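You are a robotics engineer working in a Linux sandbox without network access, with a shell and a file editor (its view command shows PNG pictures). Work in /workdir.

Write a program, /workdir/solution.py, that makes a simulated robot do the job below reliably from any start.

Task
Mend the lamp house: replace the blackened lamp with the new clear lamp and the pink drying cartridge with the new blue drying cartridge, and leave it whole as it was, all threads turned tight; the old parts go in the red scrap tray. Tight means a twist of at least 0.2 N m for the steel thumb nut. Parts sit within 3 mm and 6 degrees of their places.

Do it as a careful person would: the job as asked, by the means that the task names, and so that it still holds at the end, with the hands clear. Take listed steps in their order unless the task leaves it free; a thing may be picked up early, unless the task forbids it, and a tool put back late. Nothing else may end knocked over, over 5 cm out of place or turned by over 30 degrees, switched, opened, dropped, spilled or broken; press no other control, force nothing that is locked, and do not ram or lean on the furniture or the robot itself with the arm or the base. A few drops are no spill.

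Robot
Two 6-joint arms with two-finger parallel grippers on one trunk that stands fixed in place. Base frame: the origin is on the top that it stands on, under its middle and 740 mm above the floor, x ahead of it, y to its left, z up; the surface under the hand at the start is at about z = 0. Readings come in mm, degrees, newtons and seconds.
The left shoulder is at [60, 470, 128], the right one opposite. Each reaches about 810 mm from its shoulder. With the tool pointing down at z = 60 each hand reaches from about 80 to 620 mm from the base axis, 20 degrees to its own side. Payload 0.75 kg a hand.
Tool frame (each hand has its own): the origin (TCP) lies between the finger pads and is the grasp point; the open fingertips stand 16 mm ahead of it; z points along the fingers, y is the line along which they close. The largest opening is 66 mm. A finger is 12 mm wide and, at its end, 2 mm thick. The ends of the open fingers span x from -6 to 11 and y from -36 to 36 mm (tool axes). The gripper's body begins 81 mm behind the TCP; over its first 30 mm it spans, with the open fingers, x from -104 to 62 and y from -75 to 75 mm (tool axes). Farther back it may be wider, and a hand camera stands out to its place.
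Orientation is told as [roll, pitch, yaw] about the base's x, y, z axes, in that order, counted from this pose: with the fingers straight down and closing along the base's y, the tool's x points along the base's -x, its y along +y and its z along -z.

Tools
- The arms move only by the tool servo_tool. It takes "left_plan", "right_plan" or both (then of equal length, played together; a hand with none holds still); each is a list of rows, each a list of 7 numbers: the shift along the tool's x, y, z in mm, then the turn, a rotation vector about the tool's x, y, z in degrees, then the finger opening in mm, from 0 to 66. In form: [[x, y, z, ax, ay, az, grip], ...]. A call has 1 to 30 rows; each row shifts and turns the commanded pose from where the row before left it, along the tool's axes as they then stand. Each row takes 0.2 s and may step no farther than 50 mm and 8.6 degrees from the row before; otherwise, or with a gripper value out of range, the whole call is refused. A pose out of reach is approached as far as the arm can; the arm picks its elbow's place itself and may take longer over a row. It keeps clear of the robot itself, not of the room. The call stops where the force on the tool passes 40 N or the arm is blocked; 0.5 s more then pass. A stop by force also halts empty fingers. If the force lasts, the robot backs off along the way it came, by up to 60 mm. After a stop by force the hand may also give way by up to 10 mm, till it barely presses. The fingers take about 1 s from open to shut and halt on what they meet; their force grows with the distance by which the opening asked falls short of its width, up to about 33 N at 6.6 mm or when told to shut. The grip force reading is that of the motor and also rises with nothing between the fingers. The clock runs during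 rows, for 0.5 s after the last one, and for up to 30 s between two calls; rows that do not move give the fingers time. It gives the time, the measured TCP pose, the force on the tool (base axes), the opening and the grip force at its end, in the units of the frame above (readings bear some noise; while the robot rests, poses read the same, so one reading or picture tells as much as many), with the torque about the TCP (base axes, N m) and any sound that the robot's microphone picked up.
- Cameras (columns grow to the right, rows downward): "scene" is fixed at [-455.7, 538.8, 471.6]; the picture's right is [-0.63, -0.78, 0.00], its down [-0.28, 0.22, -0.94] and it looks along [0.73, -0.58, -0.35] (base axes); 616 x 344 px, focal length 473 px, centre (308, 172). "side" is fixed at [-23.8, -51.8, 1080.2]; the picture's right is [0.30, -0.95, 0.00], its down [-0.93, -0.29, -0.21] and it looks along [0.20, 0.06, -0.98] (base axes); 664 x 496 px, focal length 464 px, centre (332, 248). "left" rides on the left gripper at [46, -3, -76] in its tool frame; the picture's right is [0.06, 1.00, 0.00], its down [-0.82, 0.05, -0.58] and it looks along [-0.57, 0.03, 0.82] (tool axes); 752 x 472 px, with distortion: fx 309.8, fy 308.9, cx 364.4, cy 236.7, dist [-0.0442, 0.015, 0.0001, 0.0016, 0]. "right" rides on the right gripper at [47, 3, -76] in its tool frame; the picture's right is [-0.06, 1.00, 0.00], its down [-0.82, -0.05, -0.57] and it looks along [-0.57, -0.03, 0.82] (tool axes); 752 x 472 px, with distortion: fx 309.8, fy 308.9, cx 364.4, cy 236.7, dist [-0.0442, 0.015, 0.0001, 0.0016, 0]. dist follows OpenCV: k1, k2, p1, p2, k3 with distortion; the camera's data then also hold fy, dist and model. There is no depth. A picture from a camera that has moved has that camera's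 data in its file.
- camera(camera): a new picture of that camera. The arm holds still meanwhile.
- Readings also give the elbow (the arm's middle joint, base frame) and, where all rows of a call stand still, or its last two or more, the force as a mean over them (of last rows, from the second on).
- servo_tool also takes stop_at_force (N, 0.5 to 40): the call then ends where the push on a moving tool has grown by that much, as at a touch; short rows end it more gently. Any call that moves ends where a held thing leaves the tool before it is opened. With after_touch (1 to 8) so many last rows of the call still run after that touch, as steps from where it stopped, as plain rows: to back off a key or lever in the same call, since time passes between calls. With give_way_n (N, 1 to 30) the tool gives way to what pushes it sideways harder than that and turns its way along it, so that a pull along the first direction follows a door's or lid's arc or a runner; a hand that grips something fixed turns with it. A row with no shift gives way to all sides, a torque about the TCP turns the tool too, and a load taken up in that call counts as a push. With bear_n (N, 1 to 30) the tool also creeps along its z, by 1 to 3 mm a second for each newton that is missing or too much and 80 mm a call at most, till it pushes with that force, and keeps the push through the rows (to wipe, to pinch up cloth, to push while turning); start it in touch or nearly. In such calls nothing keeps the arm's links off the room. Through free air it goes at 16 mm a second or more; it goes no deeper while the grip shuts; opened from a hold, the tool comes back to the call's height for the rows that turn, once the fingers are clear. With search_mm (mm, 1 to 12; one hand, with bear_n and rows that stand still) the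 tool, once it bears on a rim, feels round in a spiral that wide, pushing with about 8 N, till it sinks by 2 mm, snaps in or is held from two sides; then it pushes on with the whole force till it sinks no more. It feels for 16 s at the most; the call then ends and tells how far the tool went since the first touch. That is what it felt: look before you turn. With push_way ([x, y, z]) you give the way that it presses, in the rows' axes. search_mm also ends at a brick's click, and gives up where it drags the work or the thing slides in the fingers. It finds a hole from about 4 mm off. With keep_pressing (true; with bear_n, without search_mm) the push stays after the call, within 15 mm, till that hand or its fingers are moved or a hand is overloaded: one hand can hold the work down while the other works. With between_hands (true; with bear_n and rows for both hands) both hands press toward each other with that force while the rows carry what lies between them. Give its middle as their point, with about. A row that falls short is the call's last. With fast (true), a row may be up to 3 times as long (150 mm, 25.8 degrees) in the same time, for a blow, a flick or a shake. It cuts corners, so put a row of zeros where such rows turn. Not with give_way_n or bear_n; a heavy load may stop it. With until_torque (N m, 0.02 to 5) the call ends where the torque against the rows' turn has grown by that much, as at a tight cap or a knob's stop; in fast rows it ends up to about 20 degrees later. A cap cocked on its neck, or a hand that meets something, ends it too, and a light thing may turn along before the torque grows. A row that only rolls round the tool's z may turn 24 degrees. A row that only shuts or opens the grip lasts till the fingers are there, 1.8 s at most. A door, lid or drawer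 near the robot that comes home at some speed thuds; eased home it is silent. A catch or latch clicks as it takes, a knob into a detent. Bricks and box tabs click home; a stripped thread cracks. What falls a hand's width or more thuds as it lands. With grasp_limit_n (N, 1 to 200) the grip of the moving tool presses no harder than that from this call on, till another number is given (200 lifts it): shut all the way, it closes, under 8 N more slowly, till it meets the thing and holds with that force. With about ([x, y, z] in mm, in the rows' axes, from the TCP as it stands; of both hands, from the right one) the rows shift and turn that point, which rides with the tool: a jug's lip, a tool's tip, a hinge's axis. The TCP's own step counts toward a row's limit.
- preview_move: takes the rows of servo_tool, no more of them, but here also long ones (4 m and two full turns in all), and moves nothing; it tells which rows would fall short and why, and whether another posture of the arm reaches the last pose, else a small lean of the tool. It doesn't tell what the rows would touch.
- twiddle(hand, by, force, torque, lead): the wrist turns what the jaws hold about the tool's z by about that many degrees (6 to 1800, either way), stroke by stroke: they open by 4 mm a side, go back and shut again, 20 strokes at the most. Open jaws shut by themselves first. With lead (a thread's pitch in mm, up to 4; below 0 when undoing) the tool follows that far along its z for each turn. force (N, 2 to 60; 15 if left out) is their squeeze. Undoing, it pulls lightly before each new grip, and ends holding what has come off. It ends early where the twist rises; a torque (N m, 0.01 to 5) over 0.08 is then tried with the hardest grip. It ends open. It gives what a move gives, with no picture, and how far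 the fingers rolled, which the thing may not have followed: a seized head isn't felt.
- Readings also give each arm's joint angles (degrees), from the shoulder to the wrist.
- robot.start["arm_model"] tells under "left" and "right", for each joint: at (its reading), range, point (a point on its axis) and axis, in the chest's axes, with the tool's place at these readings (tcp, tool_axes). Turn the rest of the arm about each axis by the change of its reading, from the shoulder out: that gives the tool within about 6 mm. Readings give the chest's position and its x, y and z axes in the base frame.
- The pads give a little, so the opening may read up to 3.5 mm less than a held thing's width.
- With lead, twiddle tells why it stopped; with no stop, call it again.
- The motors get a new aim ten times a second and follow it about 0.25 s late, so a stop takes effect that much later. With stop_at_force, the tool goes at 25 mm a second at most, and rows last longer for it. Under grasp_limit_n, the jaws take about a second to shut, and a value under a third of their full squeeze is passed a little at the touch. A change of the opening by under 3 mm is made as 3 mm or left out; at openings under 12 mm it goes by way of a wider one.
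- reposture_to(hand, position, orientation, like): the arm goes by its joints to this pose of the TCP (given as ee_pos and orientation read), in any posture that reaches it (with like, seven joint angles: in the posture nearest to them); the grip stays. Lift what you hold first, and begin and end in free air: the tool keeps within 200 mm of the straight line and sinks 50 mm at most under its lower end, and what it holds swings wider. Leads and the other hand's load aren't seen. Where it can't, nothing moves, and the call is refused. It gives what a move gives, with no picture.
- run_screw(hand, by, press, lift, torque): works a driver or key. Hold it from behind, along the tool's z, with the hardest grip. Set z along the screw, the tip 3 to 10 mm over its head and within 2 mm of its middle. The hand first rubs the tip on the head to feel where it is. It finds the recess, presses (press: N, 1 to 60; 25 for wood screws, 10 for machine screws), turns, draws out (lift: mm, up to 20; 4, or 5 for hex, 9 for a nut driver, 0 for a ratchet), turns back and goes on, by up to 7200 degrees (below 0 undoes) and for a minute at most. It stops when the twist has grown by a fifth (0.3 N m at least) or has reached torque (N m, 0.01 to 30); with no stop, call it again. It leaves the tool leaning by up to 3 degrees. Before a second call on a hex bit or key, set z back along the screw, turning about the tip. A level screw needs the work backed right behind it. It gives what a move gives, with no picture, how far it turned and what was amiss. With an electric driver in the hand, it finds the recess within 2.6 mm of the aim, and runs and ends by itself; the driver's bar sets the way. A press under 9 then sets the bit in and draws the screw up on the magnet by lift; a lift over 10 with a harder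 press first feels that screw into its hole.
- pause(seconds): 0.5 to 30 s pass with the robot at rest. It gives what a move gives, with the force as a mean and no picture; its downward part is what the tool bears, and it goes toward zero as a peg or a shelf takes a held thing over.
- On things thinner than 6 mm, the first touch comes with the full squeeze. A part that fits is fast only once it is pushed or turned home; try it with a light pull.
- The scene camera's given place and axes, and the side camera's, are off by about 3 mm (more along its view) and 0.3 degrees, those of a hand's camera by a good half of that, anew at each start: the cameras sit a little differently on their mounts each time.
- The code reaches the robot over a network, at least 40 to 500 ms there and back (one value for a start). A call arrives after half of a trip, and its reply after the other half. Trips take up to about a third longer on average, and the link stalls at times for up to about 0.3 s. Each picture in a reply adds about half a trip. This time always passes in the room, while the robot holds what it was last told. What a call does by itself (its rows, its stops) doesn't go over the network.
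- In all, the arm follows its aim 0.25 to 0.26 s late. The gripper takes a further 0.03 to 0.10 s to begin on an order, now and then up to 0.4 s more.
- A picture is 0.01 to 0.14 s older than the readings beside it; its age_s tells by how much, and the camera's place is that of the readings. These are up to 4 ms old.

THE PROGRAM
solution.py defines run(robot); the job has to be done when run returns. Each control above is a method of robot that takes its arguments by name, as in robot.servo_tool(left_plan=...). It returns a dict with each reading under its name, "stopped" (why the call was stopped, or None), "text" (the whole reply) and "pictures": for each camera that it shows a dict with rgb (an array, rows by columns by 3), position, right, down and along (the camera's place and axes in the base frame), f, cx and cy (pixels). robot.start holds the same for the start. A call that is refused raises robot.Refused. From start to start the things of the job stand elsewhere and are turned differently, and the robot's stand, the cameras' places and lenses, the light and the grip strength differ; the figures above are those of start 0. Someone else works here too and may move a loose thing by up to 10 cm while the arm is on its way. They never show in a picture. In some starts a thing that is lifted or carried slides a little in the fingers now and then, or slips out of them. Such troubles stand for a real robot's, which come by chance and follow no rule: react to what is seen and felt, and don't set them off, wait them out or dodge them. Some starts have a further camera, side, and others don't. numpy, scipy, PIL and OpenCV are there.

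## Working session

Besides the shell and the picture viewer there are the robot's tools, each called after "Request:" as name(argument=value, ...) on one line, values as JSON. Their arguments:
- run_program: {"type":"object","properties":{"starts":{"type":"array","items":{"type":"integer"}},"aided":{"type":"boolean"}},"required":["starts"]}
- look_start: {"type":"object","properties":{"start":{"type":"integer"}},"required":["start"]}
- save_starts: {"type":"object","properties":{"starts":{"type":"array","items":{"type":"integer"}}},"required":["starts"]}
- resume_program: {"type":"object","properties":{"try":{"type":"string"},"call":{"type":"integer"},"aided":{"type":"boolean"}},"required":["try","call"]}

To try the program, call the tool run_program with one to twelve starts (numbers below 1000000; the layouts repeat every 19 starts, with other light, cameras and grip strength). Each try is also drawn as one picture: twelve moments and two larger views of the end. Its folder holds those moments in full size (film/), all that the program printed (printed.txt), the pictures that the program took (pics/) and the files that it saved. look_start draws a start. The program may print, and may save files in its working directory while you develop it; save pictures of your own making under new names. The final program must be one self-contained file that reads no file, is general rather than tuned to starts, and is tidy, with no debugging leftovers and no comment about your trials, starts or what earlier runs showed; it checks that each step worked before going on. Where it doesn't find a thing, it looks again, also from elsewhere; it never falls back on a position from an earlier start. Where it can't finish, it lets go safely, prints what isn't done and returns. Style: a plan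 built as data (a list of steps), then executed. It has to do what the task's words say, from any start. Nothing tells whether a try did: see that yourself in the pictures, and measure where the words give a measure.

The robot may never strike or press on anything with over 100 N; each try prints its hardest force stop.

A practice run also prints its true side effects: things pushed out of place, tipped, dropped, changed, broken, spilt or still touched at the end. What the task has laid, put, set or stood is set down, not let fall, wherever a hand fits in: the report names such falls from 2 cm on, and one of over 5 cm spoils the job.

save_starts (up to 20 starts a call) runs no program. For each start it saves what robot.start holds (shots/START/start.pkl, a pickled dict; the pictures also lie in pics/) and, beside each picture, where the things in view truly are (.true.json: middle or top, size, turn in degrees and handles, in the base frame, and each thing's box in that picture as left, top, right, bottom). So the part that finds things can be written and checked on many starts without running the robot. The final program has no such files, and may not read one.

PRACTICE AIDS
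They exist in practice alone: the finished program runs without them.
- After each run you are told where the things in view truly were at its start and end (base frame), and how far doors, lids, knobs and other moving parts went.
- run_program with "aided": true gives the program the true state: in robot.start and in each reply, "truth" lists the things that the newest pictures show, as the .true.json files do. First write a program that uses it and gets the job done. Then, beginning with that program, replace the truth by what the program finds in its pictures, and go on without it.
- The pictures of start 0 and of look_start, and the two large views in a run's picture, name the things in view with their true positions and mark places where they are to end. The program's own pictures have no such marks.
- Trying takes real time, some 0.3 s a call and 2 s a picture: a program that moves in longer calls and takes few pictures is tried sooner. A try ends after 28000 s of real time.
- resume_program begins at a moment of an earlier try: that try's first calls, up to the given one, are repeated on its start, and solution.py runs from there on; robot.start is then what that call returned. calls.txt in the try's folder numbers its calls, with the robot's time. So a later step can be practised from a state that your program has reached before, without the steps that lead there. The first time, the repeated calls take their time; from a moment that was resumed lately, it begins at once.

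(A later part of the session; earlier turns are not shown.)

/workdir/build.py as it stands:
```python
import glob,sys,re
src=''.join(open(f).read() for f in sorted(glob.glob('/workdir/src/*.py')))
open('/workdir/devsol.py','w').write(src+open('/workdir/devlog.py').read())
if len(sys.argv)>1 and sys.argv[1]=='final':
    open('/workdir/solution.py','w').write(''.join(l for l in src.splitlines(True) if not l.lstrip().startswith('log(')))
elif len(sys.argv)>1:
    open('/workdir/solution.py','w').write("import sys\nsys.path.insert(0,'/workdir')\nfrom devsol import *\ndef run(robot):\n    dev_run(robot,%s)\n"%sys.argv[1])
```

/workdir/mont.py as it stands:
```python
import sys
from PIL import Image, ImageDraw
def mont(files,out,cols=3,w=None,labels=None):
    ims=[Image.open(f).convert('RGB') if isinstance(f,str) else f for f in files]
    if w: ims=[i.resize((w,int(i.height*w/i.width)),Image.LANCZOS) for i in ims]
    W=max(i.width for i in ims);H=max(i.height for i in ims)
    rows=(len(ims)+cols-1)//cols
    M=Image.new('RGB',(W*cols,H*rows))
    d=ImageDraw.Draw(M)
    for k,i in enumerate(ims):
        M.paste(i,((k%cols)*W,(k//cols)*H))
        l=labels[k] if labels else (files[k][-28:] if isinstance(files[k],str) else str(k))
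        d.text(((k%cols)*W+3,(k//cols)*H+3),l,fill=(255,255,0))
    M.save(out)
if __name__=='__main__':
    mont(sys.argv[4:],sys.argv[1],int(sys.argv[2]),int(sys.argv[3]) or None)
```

Request:
run_program(starts=[158,159,160,161,162,163,164,165,166,167,168,169])

```text
start 158: the program ran to its end; ended at 1279 s after 731 calls; force stops 0; side effects: none; picture: runs/074_start158/film.png
truly, at the start (base frame, mm): lamp house base middle [139.0, 7.0, 52.0], turned 74.0 degrees; lamp hood middle [134.0, 8.0, 75.0], turned 74.0 degrees; blue drying cartridge middle [74.0, -135.0, 10.0], turned -136.0 degrees; clear lamp middle [-105.0, 161.0, 14.0], turned 116.0 degrees; steel thumb nut middle [121.0, -38.0, 104.0], turned 74.0 degrees; steel thumb nut middle [148.0, 54.0, 104.0], turned 74.0 degrees; lamp scrap top [170.0, 240.0, 4.0], turned 90.0 degrees; red scrap tray middle [170.0, 240.0, 15.0], turned 90.0 degrees; spares holder middle [20.0, 240.0, 10.0], turned 90.0 degrees
truly, at the end (base frame, mm): lamp house base middle [135.0, 10.0, 52.0], turned 66.0 degrees; lamp hood middle [130.0, 12.0, 75.0], turned 66.0 degrees; steel thumb nut middle [111.0, -32.0, 104.0], turned -141.0 degrees; steel thumb nut middle [151.0, 55.0, 104.0], turned 131.0 degrees; blackened lamp middle [184.0, 273.0, 18.0], turned 160.0 degrees; pink drying cartridge middle [171.0, 202.0, 14.0], turned -90.0 degrees; lamp scrap top [170.0, 240.0, 4.0], turned 90.0 degrees; red scrap tray middle [170.0, 240.0, 15.0], turned 90.0 degrees
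The lamp house is mended.

start 159: the program ran to its end; ended at 1300 s after 736 calls; force stops 0; side effects: none; picture: runs/074_start159/film.png
truly, at the start (base frame, mm): lamp house base middle [28.0, -171.0, 52.0], turned 73.0 degrees; lamp hood middle [24.0, -170.0, 75.0], turned 73.0 degrees; blue drying cartridge middle [117.0, 8.0, 10.0], turned -109.0 degrees; clear lamp middle [-109.0, 11.0, 14.0], turned -116.0 degrees; steel thumb nut middle [10.0, -216.0, 104.0], turned 73.0 degrees; steel thumb nut middle [38.0, -124.0, 104.0], turned 73.0 degrees; lamp scrap top [70.0, 240.0, 4.0], turned 90.0 degrees
truly, at the end (base frame, mm): lamp house base middle [29.0, -174.0, 52.0], turned 72.0 degrees; lamp hood middle [24.0, -171.0, 75.0], turned 72.0 degrees; blue drying cartridge middle [31.0, -152.0, 54.0], turned 34.0 degrees; clear lamp middle [19.0, -188.0, 59.0], turned -119.0 degrees; steel thumb nut middle [-203.0, -327.0, 13.0], turned -12.0 degrees; steel thumb nut middle [89.0, -305.0, 9.0], turned 16.0 degrees; blackened lamp middle [74.0, 202.0, 18.0], turned 169.0 degrees; pink drying cartridge middle [71.0, 276.0, 14.0], turned -179.0 degrees; lamp scrap top [71.0, 240.0, 4.0], turned 90.0 degrees; red scrap tray middle [71.0, 240.0, 15.0], turned 90.0 degrees
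put on and tighten a thumb nut: the lamp house is not where it was
put on and tighten a thumb nut: the lamp house is not where it was
put on and tighten a thumb nut: the lamp house is not where it was
put on and tighten a thumb nut: the lamp house is not where it was
put on and tighten a thumb nut: the lamp house is not where it was
put on and tighten a thumb nut: the lamp house is not where it was
put on and tighten a thumb nut: the lamp house is not where it was
put on and tighten a thumb nut: the lamp house is not where it was
Not done: put on and tighten a thumb nut; put on and tighten a thumb nut; put the lamp house back; take the hands clear.

start 160: the program ran to its end; ended at 1411 s after 718 calls; force stops 0; side effects: none; picture: runs/074_start160/film.png
truly, at the start (base frame, mm): lamp house base middle [45.0, 164.0, 52.0], turned -49.0 degrees; lamp hood middle [48.0, 167.0, 75.0], turned -49.0 degrees; blue drying cartridge middle [129.0, 3.0, 10.0], turned -142.0 degrees; clear lamp middle [290.0, 19.0, 14.0], turned 14.0 degrees; steel thumb nut middle [17.0, 203.0, 104.0], turned -49.0 degrees; steel thumb nut middle [80.0, 131.0, 104.0], turned -49.0 degrees; lamp scrap top [30.0, -240.0, 4.0], turned -90.0 degrees; spares holder middle [180.0, -240.0, 10.0], turned -90.0 degrees; leaflet middle [434.0, 50.0, 133.0], turned -90.0 degrees; leaflet middle [389.0, -890.0, 133.0], turned -90.0 degrees
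truly, at the end (base frame, mm): lamp house base middle [48.0, 166.0, 52.0], turned -45.0 degrees; lamp hood middle [52.0, 169.0, 75.0], turned -45.0 degrees; steel thumb nut middle [18.0, 204.0, 104.0], turned 102.0 degrees; steel thumb nut middle [86.0, 136.0, 104.0], turned -30.0 degrees; blackened lamp middle [27.0, -207.0, 18.0], turned -99.0 degrees; pink drying cartridge middle [28.0, -277.0, 14.0], turned -180.0 degrees; lamp scrap top [30.0, -240.0, 4.0], turned -90.0 degrees; spares holder middle [180.0, -240.0, 10.0], turned -90.0 degrees; red scrap tray middle [30.0, -240.0, 15.0], turned -90.0 degrees
The lamp house is mended.

start 161: the program ran to its end; ended at 1496 s after 805 calls; force stops 0; side effects: none; picture: runs/074_start161/film.png
truly, at the start (base frame, mm): lamp house base middle [212.0, 113.0, 52.0], turned -113.0 degrees; lamp hood middle [217.0, 111.0, 75.0], turned -113.0 degrees; blue drying cartridge middle [270.0, -38.0, 10.0], turned -99.0 degrees; clear lamp middle [149.0, -28.0, 14.0], turned 108.0 degrees; steel thumb nut middle [235.0, 155.0, 104.0], turned -113.0 degrees; steel thumb nut middle [198.0, 67.0, 104.0], turned -113.0 degrees; lamp scrap top [80.0, -240.0, 4.0], turned -90.0 degrees; leaflet middle [435.0, 13.0, 133.0], turned -92.0 degrees; spares holder middle [230.0, -240.0, 10.0], turned -90.0 degrees; red scrap tray middle [80.0, -240.0, 15.0], turned -90.0 degrees
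truly, at the end (base frame, mm): lamp house base middle [209.0, 116.0, 52.0], turned -114.0 degrees; lamp hood middle [214.0, 113.0, 75.0], turned -114.0 degrees; steel thumb nut middle [193.0, 70.0, 104.0], turned 6.0 degrees; steel thumb nut middle [233.0, 157.0, 104.0], turned 5.0 degrees; blackened lamp middle [83.0, -200.0, 18.0], turned -172.0 degrees; pink drying cartridge middle [83.0, -275.0, 14.0], turned 0.0 degrees; lamp scrap top [80.0, -239.0, 4.0], turned -90.0 degrees; spares holder middle [230.0, -240.0, 10.0], turned -90.0 degrees; red scrap tray middle [80.0, -239.0, 15.0], turned -90.0 degrees
The lamp house is mended.

start 162: the program ran to its end; ended at 1455 s after 729 calls; force stops 0; side effects: none; picture: runs/074_start162/film.png
truly, at the start (base frame, mm): lamp house base middle [59.0, 188.0, 52.0], turned -100.0 degrees; lamp hood middle [64.0, 187.0, 75.0], turned -100.0 degrees; blue drying cartridge middle [158.0, 32.0, 10.0], turned -149.0 degrees; clear lamp middle [342.0, -182.0, 14.0], turned 7.0 degrees; steel thumb nut middle [72.0, 234.0, 104.0], turned -100.0 degrees; steel thumb nut middle [55.0, 140.0, 104.0], turned -100.0 degrees; lamp scrap top [30.0, -240.0, 4.0], turned -90.0 degrees; spares holder middle [180.0, -240.0, 10.0], turned -90.0 degrees; leaflet middle [367.0, 124.0, 133.0], turned -106.0 degrees; leaflet middle [389.0, -890.0, 133.0], turned -90.0 degrees
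truly, at the end (base frame, mm): lamp house base middle [58.0, 189.0, 52.0], turned -101.0 degrees; lamp hood middle [62.0, 187.0, 75.0], turned -101.0 degrees; steel thumb nut middle [54.0, 141.0, 104.0], turned 21.0 degrees; steel thumb nut middle [72.0, 235.0, 104.0], turned 29.0 degrees; blackened lamp middle [15.0, -223.0, 18.0], turned 154.0 degrees; pink drying cartridge middle [51.0, -274.0, 14.0], turned 30.0 degrees; lamp scrap top [30.0, -240.0, 4.0], turned -90.0 degrees; spares holder middle [180.0, -240.0, 10.0], turned -90.0 degrees; leaflet middle [367.0, 124.0, 133.0], turned -106.0 degrees; red scrap tray middle [30.0, -240.0, 15.0], turned -90.0 degrees
put on the hood: the hood is not where it was
The lamp house is mended.

start 163: the program ran to its end; ended at 1547 s after 915 calls; force stops 0; side effects: none; picture: runs/074_start163/film.png
truly, at the start (base frame, mm): lamp house base middle [459.0, -74.0, 52.0], turned 55.0 degrees; lamp hood middle [455.0, -71.0, 75.0], turned 55.0 degrees; blue drying cartridge middle [222.0, 245.0, 10.0], turned -103.0 degrees; clear lamp middle [424.0, 88.0, 14.0], turned 28.0 degrees; steel thumb nut middle [427.0, -110.0, 104.0], turned 55.0 degrees; steel thumb nut middle [483.0, -32.0, 104.0], turned 55.0 degrees; lamp scrap top [470.0, 240.0, 4.0], turned 90.0 degrees; leaflet middle [186.0, -118.0, 133.0], turned 86.0 degrees; spares holder middle [320.0, 240.0, 10.0], turned 90.0 degrees; red scrap tray middle [470.0, 240.0, 15.0], turned 90.0 degrees; green carton middle [330.0, -950.0, 11.0], turned 92.0 degrees; blue cold pack middle [415.0, -940.0, 10.0], turned 87.0 degrees
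truly, at the end (base frame, mm): lamp house base middle [459.0, -73.0, 52.0], turned 55.0 degrees; lamp hood middle [455.0, -69.0, 75.0], turned 55.0 degrees; blue drying cartridge middle [467.0, -53.0, 54.0], turned -48.0 degrees; steel thumb nut middle [427.0, -110.0, 104.0], turned 164.0 degrees; steel thumb nut middle [482.0, -31.0, 104.0], turned 177.0 degrees; blackened lamp middle [467.0, 197.0, 18.0], turned 63.0 degrees; pink drying cartridge middle [452.0, 276.0, 14.0], turned -120.0 degrees; lamp scrap top [470.0, 240.0, 4.0], turned 90.0 degrees; spares holder middle [320.0, 240.0, 10.0], turned 90.0 degrees; leaflet middle [186.0, -118.0, 133.0], turned 86.0 degrees; red scrap tray middle [470.0, 240.0, 15.0], turned 90.0 degrees
The lamp house is mended.

start 164: the program ran to its end; ended at 1604 s after 763 calls; force stops 0; side effects: none; picture: runs/074_start164/film.png
truly, at the start (base frame, mm): lamp house base middle [166.0, 124.0, 52.0], turned -105.0 degrees; lamp hood middle [171.0, 123.0, 75.0], turned -105.0 degrees; blue drying cartridge middle [151.0, -98.0, 10.0], turned 12.0 degrees; clear lamp middle [235.0, -35.0, 14.0], turned 66.0 degrees; steel thumb nut middle [184.0, 169.0, 104.0], turned -105.0 degrees; steel thumb nut middle [158.0, 76.0, 104.0], turned -105.0 degrees; lamp scrap top [80.0, -240.0, 4.0], turned -90.0 degrees; leaflet middle [437.0, 98.0, 133.0], turned -88.0 degrees; spares holder middle [230.0, -240.0, 10.0], turned -90.0 degrees; red scrap tray middle [80.0, -240.0, 15.0], turned -90.0 degrees
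truly, at the end (base frame, mm): lamp house base middle [161.0, 127.0, 52.0], turned -108.0 degrees; lamp hood middle [166.0, 124.0, 75.0], turned -108.0 degrees; steel thumb nut middle [151.0, 80.0, 104.0], turned 26.0 degrees; steel thumb nut middle [180.0, 171.0, 104.0], turned 3.0 degrees; blackened lamp middle [76.0, -202.0, 18.0], turned -8.0 degrees; pink drying cartridge middle [76.0, -275.0, 14.0], turned 179.0 degrees; lamp scrap top [80.0, -240.0, 4.0], turned -90.0 degrees; spares holder middle [230.0, -240.0, 10.0], turned -90.0 degrees; red scrap tray middle [80.0, -240.0, 15.0], turned -90.0 degrees
The lamp house is mended.

start 165: the program ran to its end; ended at 1589 s after 749 calls; force stops 0; side effects: none; picture: runs/074_start165/film.png
truly, at the start (base frame, mm): lamp house base middle [161.0, 2.0, 52.0], turned -73.0 degrees; lamp hood middle [165.0, 4.0, 75.0], turned -73.0 degrees; blue drying cartridge middle [224.0, -126.0, 10.0], turned 175.0 degrees; clear lamp middle [174.0, -196.0, 14.0], turned 149.0 degrees; steel thumb nut middle [151.0, 50.0, 104.0], turned -73.0 degrees; steel thumb nut middle [180.0, -42.0, 104.0], turned -73.0 degrees; lamp scrap top [80.0, -240.0, 4.0], turned -90.0 degrees; leaflet middle [406.0, 65.0, 133.0], turned -80.0 degrees; spares holder middle [230.0, -240.0, 10.0], turned -90.0 degrees; red scrap tray middle [80.0, -240.0, 15.0], turned -90.0 degrees
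truly, at the end (base frame, mm): lamp house base middle [152.0, 5.0, 52.0], turned -69.0 degrees; lamp hood middle [158.0, 6.0, 75.0], turned -69.0 degrees; steel thumb nut middle [139.0, 51.0, 104.0], turned 49.0 degrees; steel thumb nut middle [175.0, -38.0, 104.0], turned 44.0 degrees; blackened lamp middle [77.0, -279.0, 18.0], turned -99.0 degrees; pink drying cartridge middle [79.0, -203.0, 14.0], turned 90.0 degrees; lamp scrap top [79.0, -240.0, 4.0], turned -90.0 degrees; spares holder middle [229.0, -244.0, 10.0], turned -90.0 degrees; red scrap tray middle [79.0, -240.0, 15.0], turned -90.0 degrees
The lamp house is mended.

start 166: the program ran to its end; ended at 1421 s after 766 calls; force stops 0; side effects: none; picture: runs/074_start166/film.png
truly, at the start (base frame, mm): lamp house base middle [81.0, 188.0, 52.0], turned -19.0 degrees; lamp hood middle [82.0, 193.0, 75.0], turned -19.0 degrees; blue drying cartridge middle [172.0, -78.0, 10.0], turned 97.0 degrees; clear lamp middle [234.0, -24.0, 14.0], turned 80.0 degrees; steel thumb nut middle [37.0, 209.0, 104.0], turned -19.0 degrees; steel thumb nut middle [128.0, 177.0, 104.0], turned -19.0 degrees; lamp scrap top [30.0, -240.0, 4.0], turned -90.0 degrees; spares holder middle [180.0, -240.0, 10.0], turned -90.0 degrees; leaflet middle [431.0, 13.0, 133.0], turned -84.0 degrees; leaflet middle [389.0, -890.0, 133.0], turned -90.0 degrees
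truly, at the end (base frame, mm): lamp house base middle [87.0, 193.0, 52.0], turned -17.0 degrees; lamp hood middle [88.0, 197.0, 75.0], turned -17.0 degrees; steel thumb nut middle [43.0, 212.0, 104.0], turned 67.0 degrees; steel thumb nut middle [134.0, 184.0, 104.0], turned 153.0 degrees; blackened lamp middle [11.0, -205.0, 18.0], turned 160.0 degrees; pink drying cartridge middle [44.0, -279.0, 14.0], turned -151.0 degrees; lamp scrap top [30.0, -240.0, 4.0], turned -90.0 degrees; spares holder middle [180.0, -240.0, 10.0], turned -90.0 degrees; red scrap tray middle [30.0, -240.0, 15.0], turned -90.0 degrees
The lamp house is mended.

start 167: the program ran to its end; ended at 1292 s after 728 calls; force stops 0; side effects: none; picture: runs/074_start167/film.png
truly, at the start (base frame, mm): lamp house base middle [152.0, 45.0, 52.0], turned -75.0 degrees; lamp hood middle [157.0, 46.0, 75.0], turned -75.0 degrees; blue drying cartridge middle [118.0, -113.0, 10.0], turned -4.0 degrees; clear lamp middle [361.0, -214.0, 14.0], turned -57.0 degrees; steel thumb nut middle [145.0, 93.0, 104.0], turned -75.0 degrees; steel thumb nut middle [169.0, 0.0, 104.0], turned -75.0 degrees; lamp scrap top [80.0, -240.0, 4.0], turned -90.0 degrees; leaflet middle [448.0, 81.0, 133.0], turned -74.0 degrees; spares holder middle [230.0, -240.0, 10.0], turned -90.0 degrees; red scrap tray middle [80.0, -240.0, 15.0], turned -90.0 degrees
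truly, at the end (base frame, mm): lamp house base middle [151.0, 44.0, 52.0], turned -76.0 degrees; lamp hood middle [157.0, 46.0, 75.0], turned -76.0 degrees; steel thumb nut middle [145.0, 92.0, 104.0], turned 12.0 degrees; steel thumb nut middle [168.0, -1.0, 104.0], turned -2.0 degrees; blackened lamp middle [78.0, -272.0, 18.0], turned 99.0 degrees; pink drying cartridge middle [80.0, -205.0, 14.0], turned -90.0 degrees; lamp scrap top [80.0, -240.0, 4.0], turned -90.0 degrees; spares holder middle [230.0, -240.0, 10.0], turned -90.0 degrees; red scrap tray middle [80.0, -240.0, 15.0], turned -90.0 degrees
put on and tighten a thumb nut: the thumb nut has moved
The lamp house is mended.

start 168: the program ran to its end; ended at 1372 s after 772 calls; force stops 0; side effects: none; picture: runs/074_start168/film.png
truly, at the start (base frame, mm): lamp house base middle [140.0, 56.0, 52.0], turned -83.0 degrees; lamp hood middle [145.0, 56.0, 75.0], turned -83.0 degrees; blue drying cartridge middle [125.0, -90.0, 10.0], turned -146.0 degrees; clear lamp middle [238.0, -306.0, 14.0], turned -166.0 degrees; steel thumb nut middle [139.0, 104.0, 104.0], turned -83.0 degrees; steel thumb nut middle [151.0, 9.0, 104.0], turned -83.0 degrees; lamp scrap top [30.0, -240.0, 4.0], turned -90.0 degrees; leaflet middle [392.0, 37.0, 133.0], turned -104.0 degrees; spares holder middle [180.0, -240.0, 10.0], turned -90.0 degrees; red scrap tray middle [30.0, -240.0, 15.0], turned -90.0 degrees
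truly, at the end (base frame, mm): lamp house base middle [140.0, 57.0, 52.0], turned -82.0 degrees; lamp hood middle [145.0, 57.0, 75.0], turned -82.0 degrees; steel thumb nut middle [139.0, 105.0, 104.0], turned -3.0 degrees; steel thumb nut middle [151.0, 10.0, 104.0], turned -6.0 degrees; blackened lamp middle [48.0, -204.0, 18.0], turned 158.0 degrees; pink drying cartridge middle [10.0, -296.0, 14.0], turned -60.0 degrees; lamp scrap top [30.0, -240.0, 4.0], turned -90.0 degrees; spares holder middle [180.0, -240.0, 10.0], turned -90.0 degrees; red scrap tray middle [30.0, -240.0, 15.0], turned -90.0 degrees
The lamp house is mended.

start 169: the program ran to its end; ended at 1178 s after 352 calls; force stops 0; side effects: none; picture: runs/074_start169/film.png
truly, at the start (base frame, mm): lamp house base middle [142.0, 55.0, 52.0], turned -100.0 degrees; lamp hood middle [147.0, 54.0, 75.0], turned -100.0 degrees; blue drying cartridge middle [275.0, -144.0, 10.0], turned 106.0 degrees; clear lamp middle [262.0, -52.0, 14.0], turned 1.0 degrees; steel thumb nut middle [155.0, 101.0, 104.0], turned -100.0 degrees; steel thumb nut middle [138.0, 7.0, 104.0], turned -100.0 degrees; lamp scrap top [30.0, -240.0, 4.0], turned -90.0 degrees; leaflet middle [413.0, 112.0, 133.0], turned -88.0 degrees; spares holder middle [180.0, -240.0, 10.0], turned -90.0 degrees; red scrap tray middle [30.0, -240.0, 15.0], turned -90.0 degrees
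truly, at the end (base frame, mm): lamp house base middle [141.0, 55.0, 52.0], turned -101.0 degrees; lamp hood middle [146.0, 54.0, 75.0], turned -101.0 degrees; blue drying cartridge middle [275.0, -144.0, 10.0], turned 106.0 degrees; clear lamp middle [262.0, -52.0, 14.0], turned 1.0 degrees; steel thumb nut middle [155.0, 102.0, 104.0], turned -101.0 degrees; steel thumb nut middle [134.0, 15.0, 109.0], turned -10.0 degrees; lamp scrap top [30.0, -240.0, 4.0], turned -90.0 degrees; spares holder middle [180.0, -240.0, 10.0], turned -90.0 degrees; red scrap tray middle [30.0, -240.0, 15.0], turned -90.0 degrees; leaflet middle [413.0, 112.0, 133.0], turned -88.0 degrees
take off a thumb nut: the left arm was stopped: stopped in row 5 (left hand): the held thing left the tool; the commanded pose is now the measured one
take off a thumb nut: the thumb nut has moved
take off a thumb nut: the thumb nut is not where it was
take off a thumb nut: the thumb nut is not where it was
take off a thumb nut: the thumb nut has moved
take off a thumb nut: the thumb nut is not where it was
take off a thumb nut: the thumb nut is not where it was
take off a thumb nut: the thumb nut is not to be seen
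Not done: take off a thumb nut; take off a thumb nut; take off the hood; tell the lamp from the cartridge; put the blackened lamp in the tray; fit the clear lamp; put the pink cartridge in the tray; fit the blue cartridge; put on the hood; put on and tighten a thumb nut; put on and tighten a thumb nut; put the lamp house back; take the hands clear.
```

```bash
cd /workdir; ls runs/074_start159/pics | grep png | tail -50 | tr '\n' ' '; echo; ls runs/074_start169/pics | grep png | tail -90 | tr '\n' ' '
```

```text
640_side.png 643_right.png 647_right.png 650_right.png 653_right.png 657_right.png 659_right.png 666_right.png 673_right.png 675_right.png 688_right.png 689_scene.png 690_side.png 692_right.png 694_right.png 698_right.png 703_right.png 704_scene.png 705_side.png 707_right.png 709_right.png 713_right.png 720_right.png 721_scene.png 722_side.png 724_right.png 726_right.png 730_right.png 734_right.png 735_scene.png 736_side.png 738_right.png 740_right.png 744_right.png 745_scene.png 746_side.png 748_right.png 750_right.png 754_right.png 758_right.png 759_scene.png 760_side.png 762_right.png 764_right.png 768_right.png 769_scene.png 770_side.png 772_right.png 774_right.png 778_right.png 
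070_left.png 075_right.png 078_right.png 082_right.png 085_right.png 089_right.png 090_scene.png 091_side.png 097_left.png 101_left.png 111_left.png 121_left.png 131_left.png 137_left.png 148_left.png 158_left.png 168_left.png 174_scene.png 175_side.png 177_left.png 183_right.png 186_right.png 189_right.png 193_left.png 196_left.png 200_right.png 205_left.png 209_right.png 210_scene.png 211_side.png 214_right.png 215_scene.png 216_side.png 223_left.png 224_scene.png 225_side.png 228_left.png 232_left.png 236_right.png 240_right.png 245_left.png 249_left.png 251_left.png 252_scene.png 253_side.png 257_left.png 258_scene.png 259_side.png 262_left.png 264_left.png 265_scene.png 266_side.png 270_left.png 271_scene.png 272_side.png 276_right.png 277_scene.png 278_side.png 283_left.png 287_left.png 292_right.png 297_left.png 301_left.png 303_left.png 304_scene.png 305_side.png 309_left.png 310_scene.png 311_side.png 314_left.png 318_right.png 321_right.png 325_right.png 329_left.png 332_left.png 334_left.png 338_left.png 342_right.png 346_left.png 350_right.png 354_right.png 358_left.png 362_right.png 367_left.png 372_right.png 377_left.png 383_right.png 386_right.png 389_right.png 392_right.png 
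```

View /workdir/runs/074_start159/film.png

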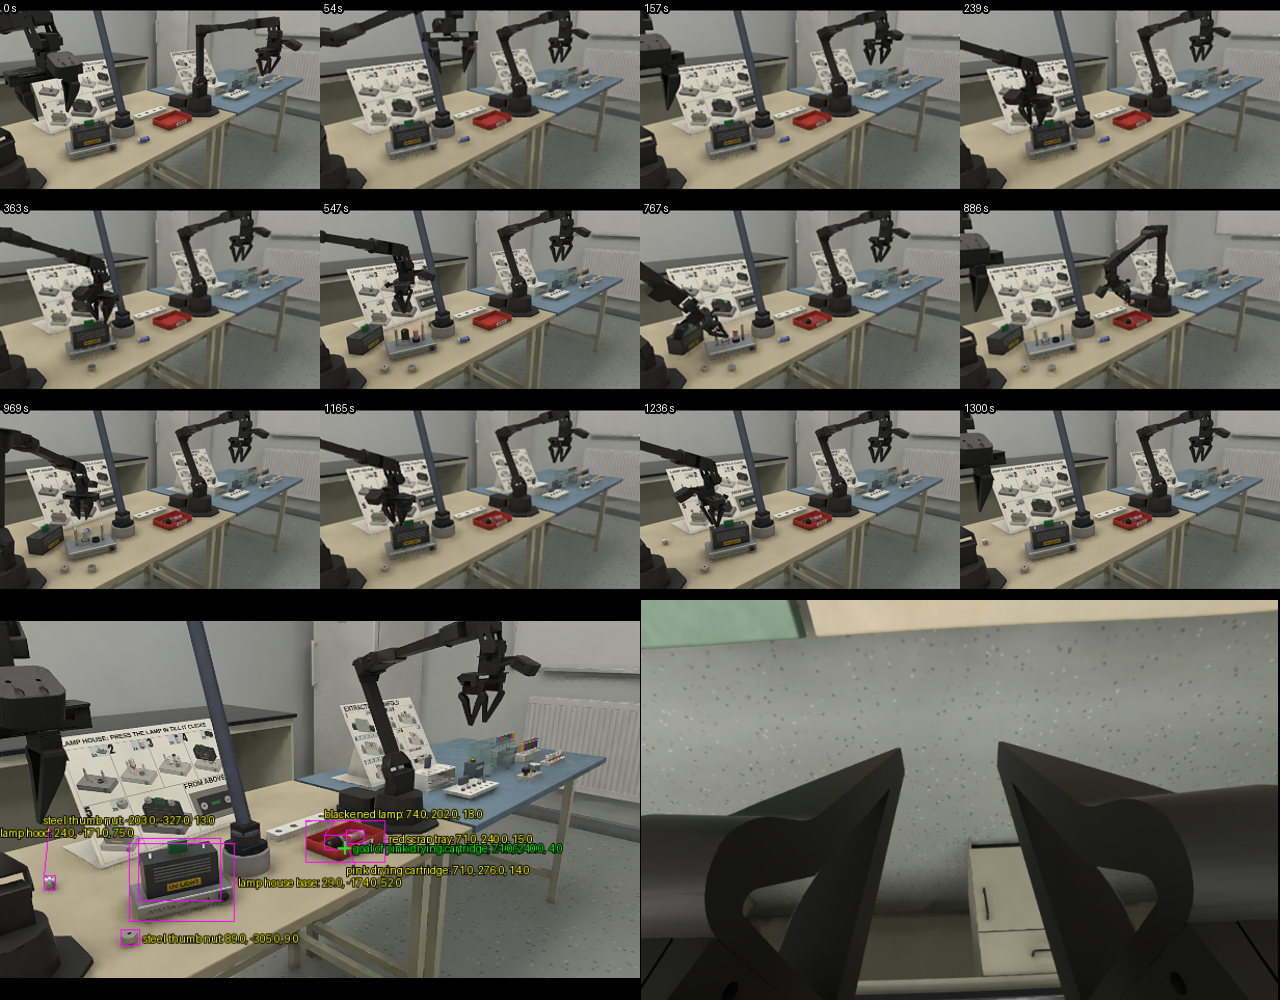

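```bash
cd /workdir && P=runs/074_start159/pics; python3 mont.py v/b.png 3 600 $P/666_right.png $P/673_right.png $P/675_right.png $P/688_right.png $P/692_right.png $P/694_right.png $P/698_right.png $P/703_right.png $P/707_right.png $P/709_right.png $P/713_right.png $P/720_right.png; sed -n '615,690p' runs/074_start159/calls.txt | tr '\n' ';'
```

```text
615 1137.7 s camera;616 1139.8 s servo_tool;617 1141.0 s servo_tool;618 1142.2 s servo_tool;619 1143.4 s servo_tool;620 1144.7 s servo_tool;621 1146.0 s servo_tool;622 1146.2 s camera;623 1147.7 s servo_tool;624 1148.9 s servo_tool;625 1150.1 s servo_tool;626 1151.3 s servo_tool;627 1152.5 s servo_tool;628 1153.7 s servo_tool;629 1153.8 s camera;630 1155.3 s servo_tool;631 1155.5 s camera;632 1157.2 s servo_tool;633 1158.4 s servo_tool;634 1162.4 s servo_tool;635 1165.0 s servo_tool;636 1167.6 s servo_tool;637 1169.2 s servo_tool;638 1173.0 s servo_tool;639 1174.3 s servo_tool;640 1175.5 s servo_tool;641 1176.7 s servo_tool;642 1177.9 s servo_tool;643 1178.0 s camera;644 1179.5 s camera;645 1179.7 s camera;646 1183.2 s servo_tool;647 1183.3 s camera;648 1186.1 s servo_tool;649 1186.2 s camera;650 1188.0 s servo_tool;651 1189.2 s servo_tool;652 1190.5 s servo_tool;653 1190.6 s camera;654 1192.3 s servo_tool;655 1193.3 s servo_tool;656 1194.9 s servo_tool;657 1196.2 s servo_tool;658 1196.3 s camera;659 1197.7 s camera;660 1197.9 s camera;661 1201.5 s servo_tool;662 1201.6 s camera;663 1205.6 s servo_tool;664 1205.7 s camera;665 1207.3 s servo_tool;666 1208.5 s servo_tool;667 1209.7 s servo_tool;668 1209.9 s camera;669 1211.6 s servo_tool;670 1212.6 s servo_tool;671 1214.4 s servo_tool;672 1215.6 s servo_tool;673 1216.8 s servo_tool;674 1218.1 s servo_tool;675 1218.2 s camera;676 1219.5 s camera;677 1219.6 s camera;678 1223.1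 s servo_tool;679 1223.2 s camera;680 1225.9 s servo_tool;681 1226.0 s camera;682 1227.6 s servo_tool;683 1228.8 s servo_tool;684 1230.0 s servo_tool;685 1230.1 s camera;686 1231.9 s servo_tool;687 1232.9 s servo_tool;688 1234.9 s servo_tool;689 1235.0 s camera;690 1236.5 s camera;
```

View /workdir/v/b.png

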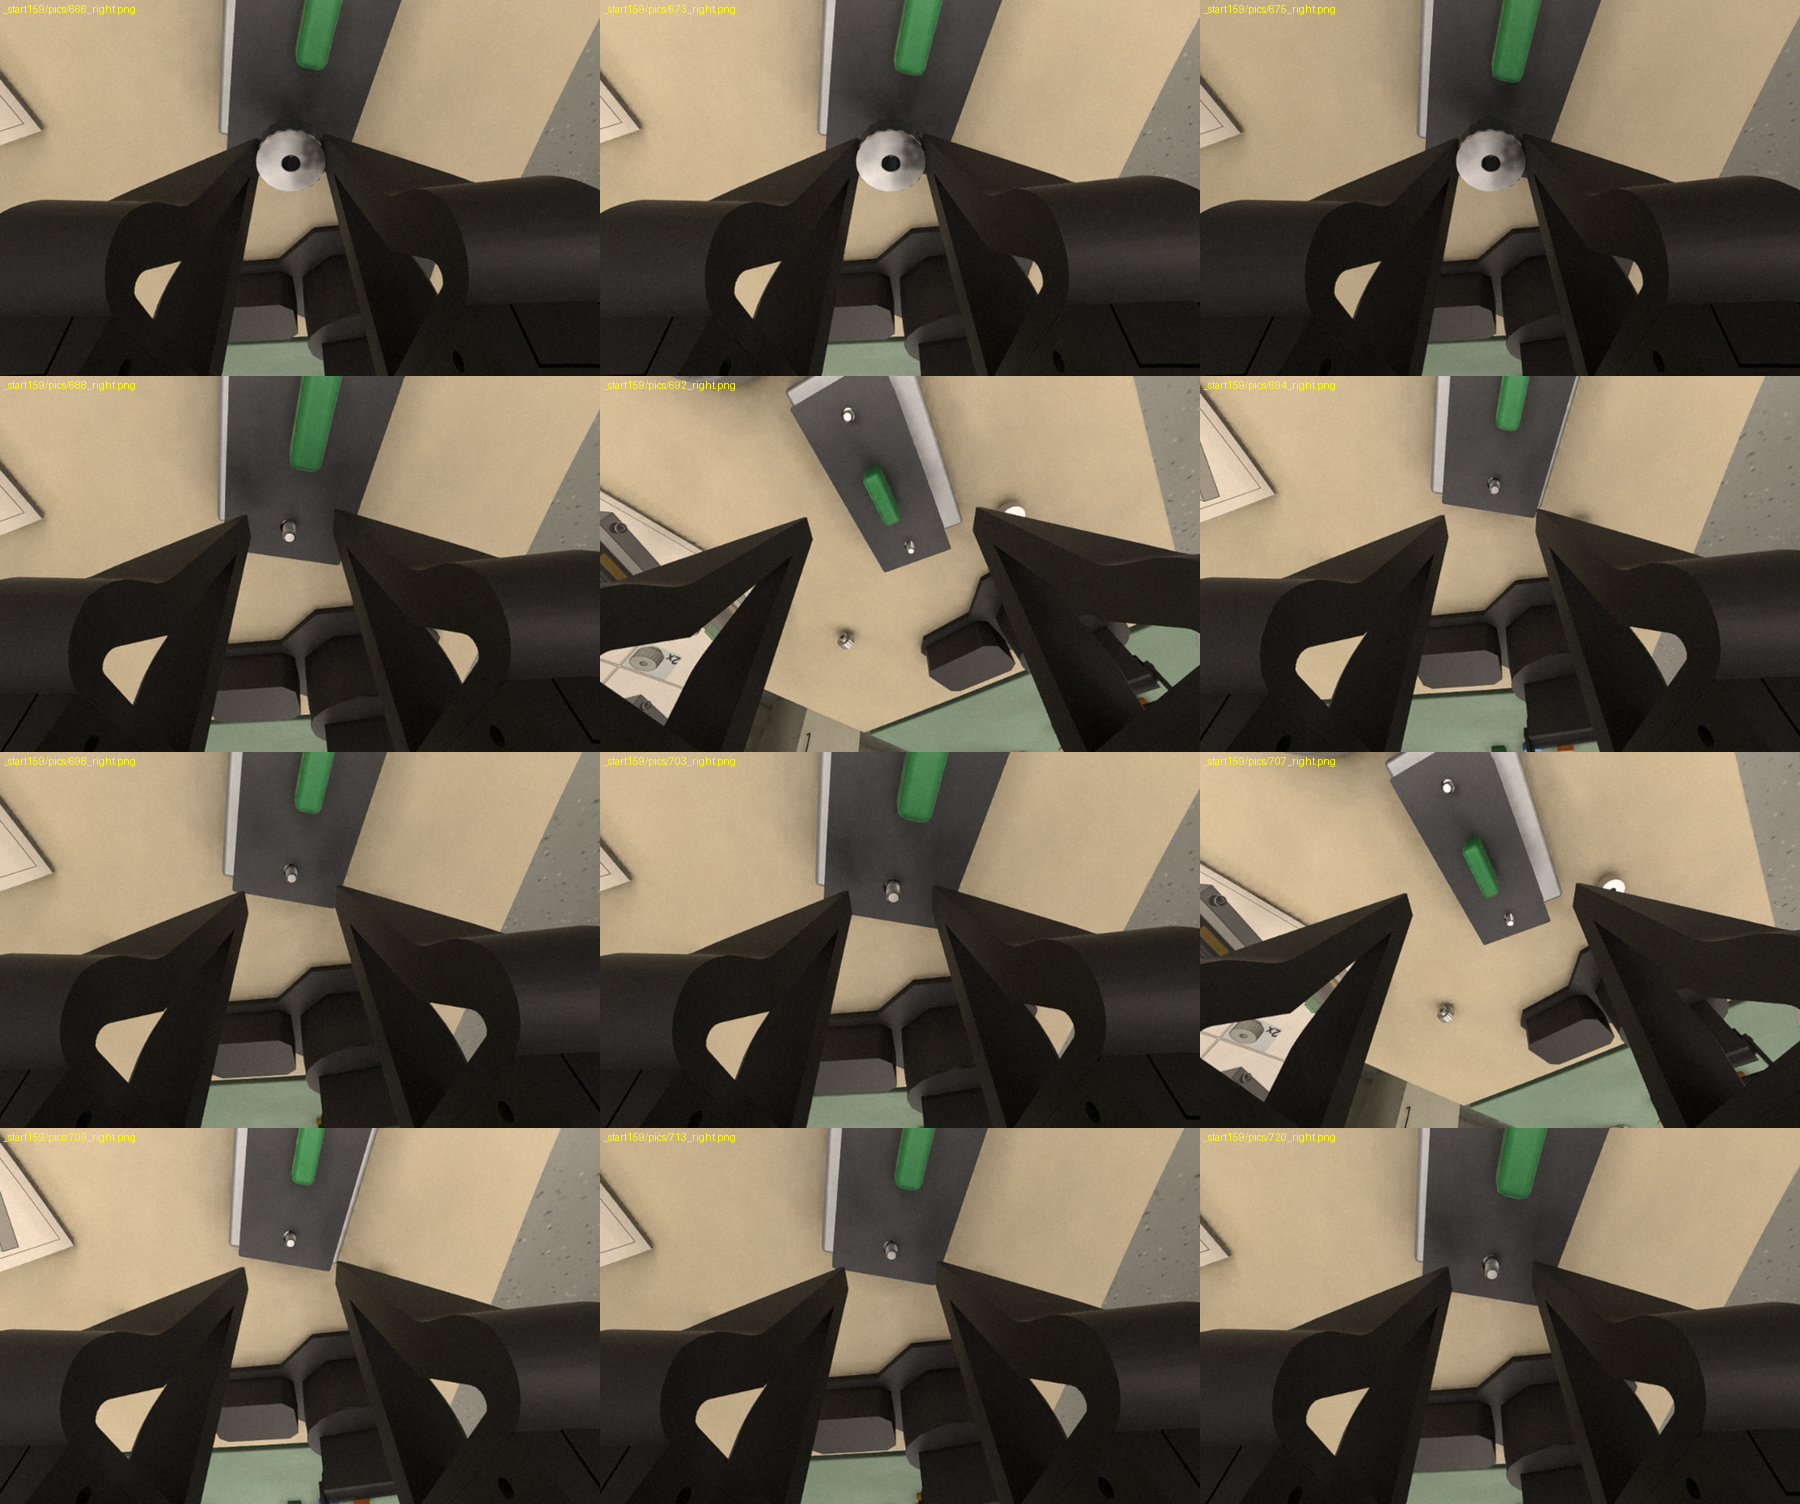

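```bash
cd /workdir && P=runs/074_start169/pics; python3 mont.py v/b.png 3 600 $P/168_left.png $P/177_left.png $P/193_left.png $P/196_left.png $P/205_left.png $P/214_right.png $P/223_left.png $P/228_left.png $P/249_left.png $P/251_left.png $P/257_left.png $P/264_left.png
```

```text
(no output)
```

View /workdir/v/b.png

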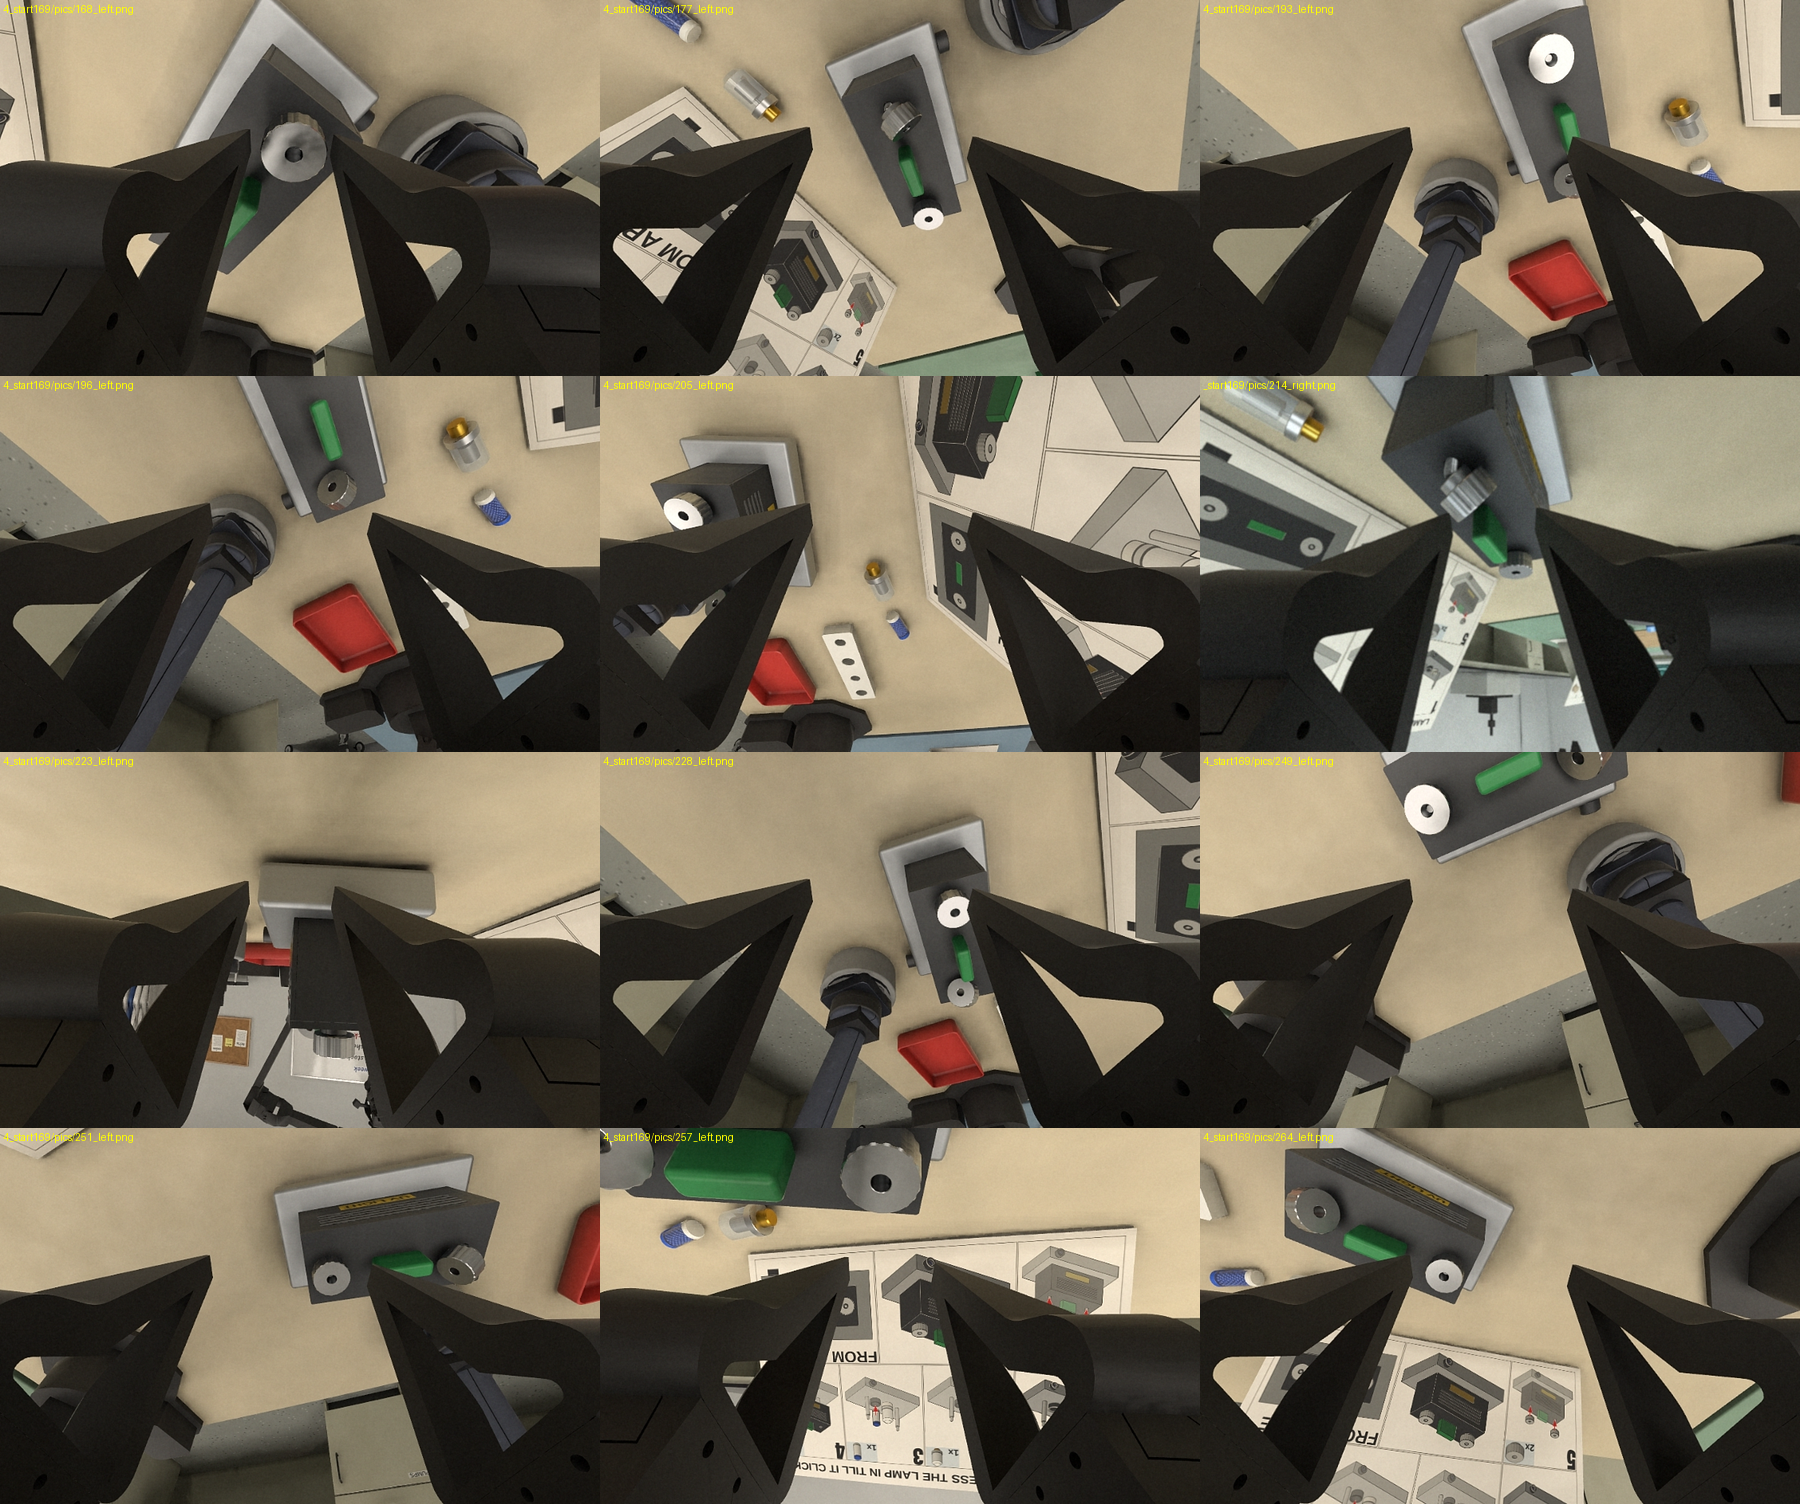

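```bash
cd /workdir; python3 build.py ""
```

```text
(no output)
```

Request:
run_program(starts=[159,169], aided=true)

```text
start 159: the program ran to its end; ended at 1498 s after 811 calls; force stops 1, the hardest at 41 N; side effects: none; picture: runs/075_start159/film.png
truly, at the start (base frame, mm): lamp house base middle [28.0, -171.0, 52.0], turned 73.0 degrees; lamp hood middle [24.0, -170.0, 75.0], turned 73.0 degrees; blue drying cartridge middle [117.0, 8.0, 10.0], turned -109.0 degrees; clear lamp middle [-109.0, 11.0, 14.0], turned -116.0 degrees; steel thumb nut middle [10.0, -216.0, 104.0], turned 73.0 degrees; steel thumb nut middle [38.0, -124.0, 104.0], turned 73.0 degrees; lamp scrap top [70.0, 240.0, 4.0], turned 90.0 degrees
truly, at the end (base frame, mm): lamp house base middle [29.0, -173.0, 52.0], turned 73.0 degrees; lamp hood middle [25.0, -171.0, 75.0], turned 73.0 degrees; blue drying cartridge middle [31.0, -151.0, 54.0], turned -5.0 degrees; clear lamp middle [20.0, -188.0, 59.0], turned -119.0 degrees; steel thumb nut middle [10.0, -218.0, 104.0], turned 123.0 degrees; steel thumb nut middle [39.0, -126.0, 104.0], turned 139.0 degrees; blackened lamp middle [72.0, 197.0, 18.0], turned 170.0 degrees; pink drying cartridge middle [69.0, 277.0, 14.0], turned 180.0 degrees; lamp scrap top [70.0, 240.0, 4.0], turned 90.0 degrees; red scrap tray middle [70.0, 240.0, 15.0], turned 90.0 degrees
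put on and tighten a thumb nut: a pose is out of the right arm's reach
DONE
calls 811 wall 1549 cpu 140

start 169: the program ran to its end; ended at 1326 s after 726 calls; force stops 0; side effects: none; picture: runs/075_start169/film.png
truly, at the start (base frame, mm): lamp house base middle [142.0, 55.0, 52.0], turned -100.0 degrees; lamp hood middle [147.0, 54.0, 75.0], turned -100.0 degrees; blue drying cartridge middle [275.0, -144.0, 10.0], turned 106.0 degrees; clear lamp middle [262.0, -52.0, 14.0], turned 1.0 degrees; steel thumb nut middle [155.0, 101.0, 104.0], turned -100.0 degrees; steel thumb nut middle [138.0, 7.0, 104.0], turned -100.0 degrees; lamp scrap top [30.0, -240.0, 4.0], turned -90.0 degrees; leaflet middle [413.0, 112.0, 133.0], turned -88.0 degrees; spares holder middle [180.0, -240.0, 10.0], turned -90.0 degrees; red scrap tray middle [30.0, -240.0, 15.0], turned -90.0 degrees
truly, at the end (base frame, mm): lamp house base middle [139.0, 60.0, 52.0], turned -101.0 degrees; lamp hood middle [144.0, 59.0, 75.0], turned -101.0 degrees; steel thumb nut middle [135.0, 12.0, 104.0], turned 21.0 degrees; steel thumb nut middle [153.0, 106.0, 104.0], turned 35.0 degrees; blackened lamp middle [14.0, -223.0, 18.0], turned 155.0 degrees; pink drying cartridge middle [51.0, -291.0, 14.0], turned -120.0 degrees; lamp scrap top [30.0, -240.0, 4.0], turned -90.0 degrees; spares holder middle [180.0, -240.0, 10.0], turned -90.0 degrees; red scrap tray middle [30.0, -240.0, 15.0], turned -90.0 degrees
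DONE
calls 726 wall 1367 cpu 138
```

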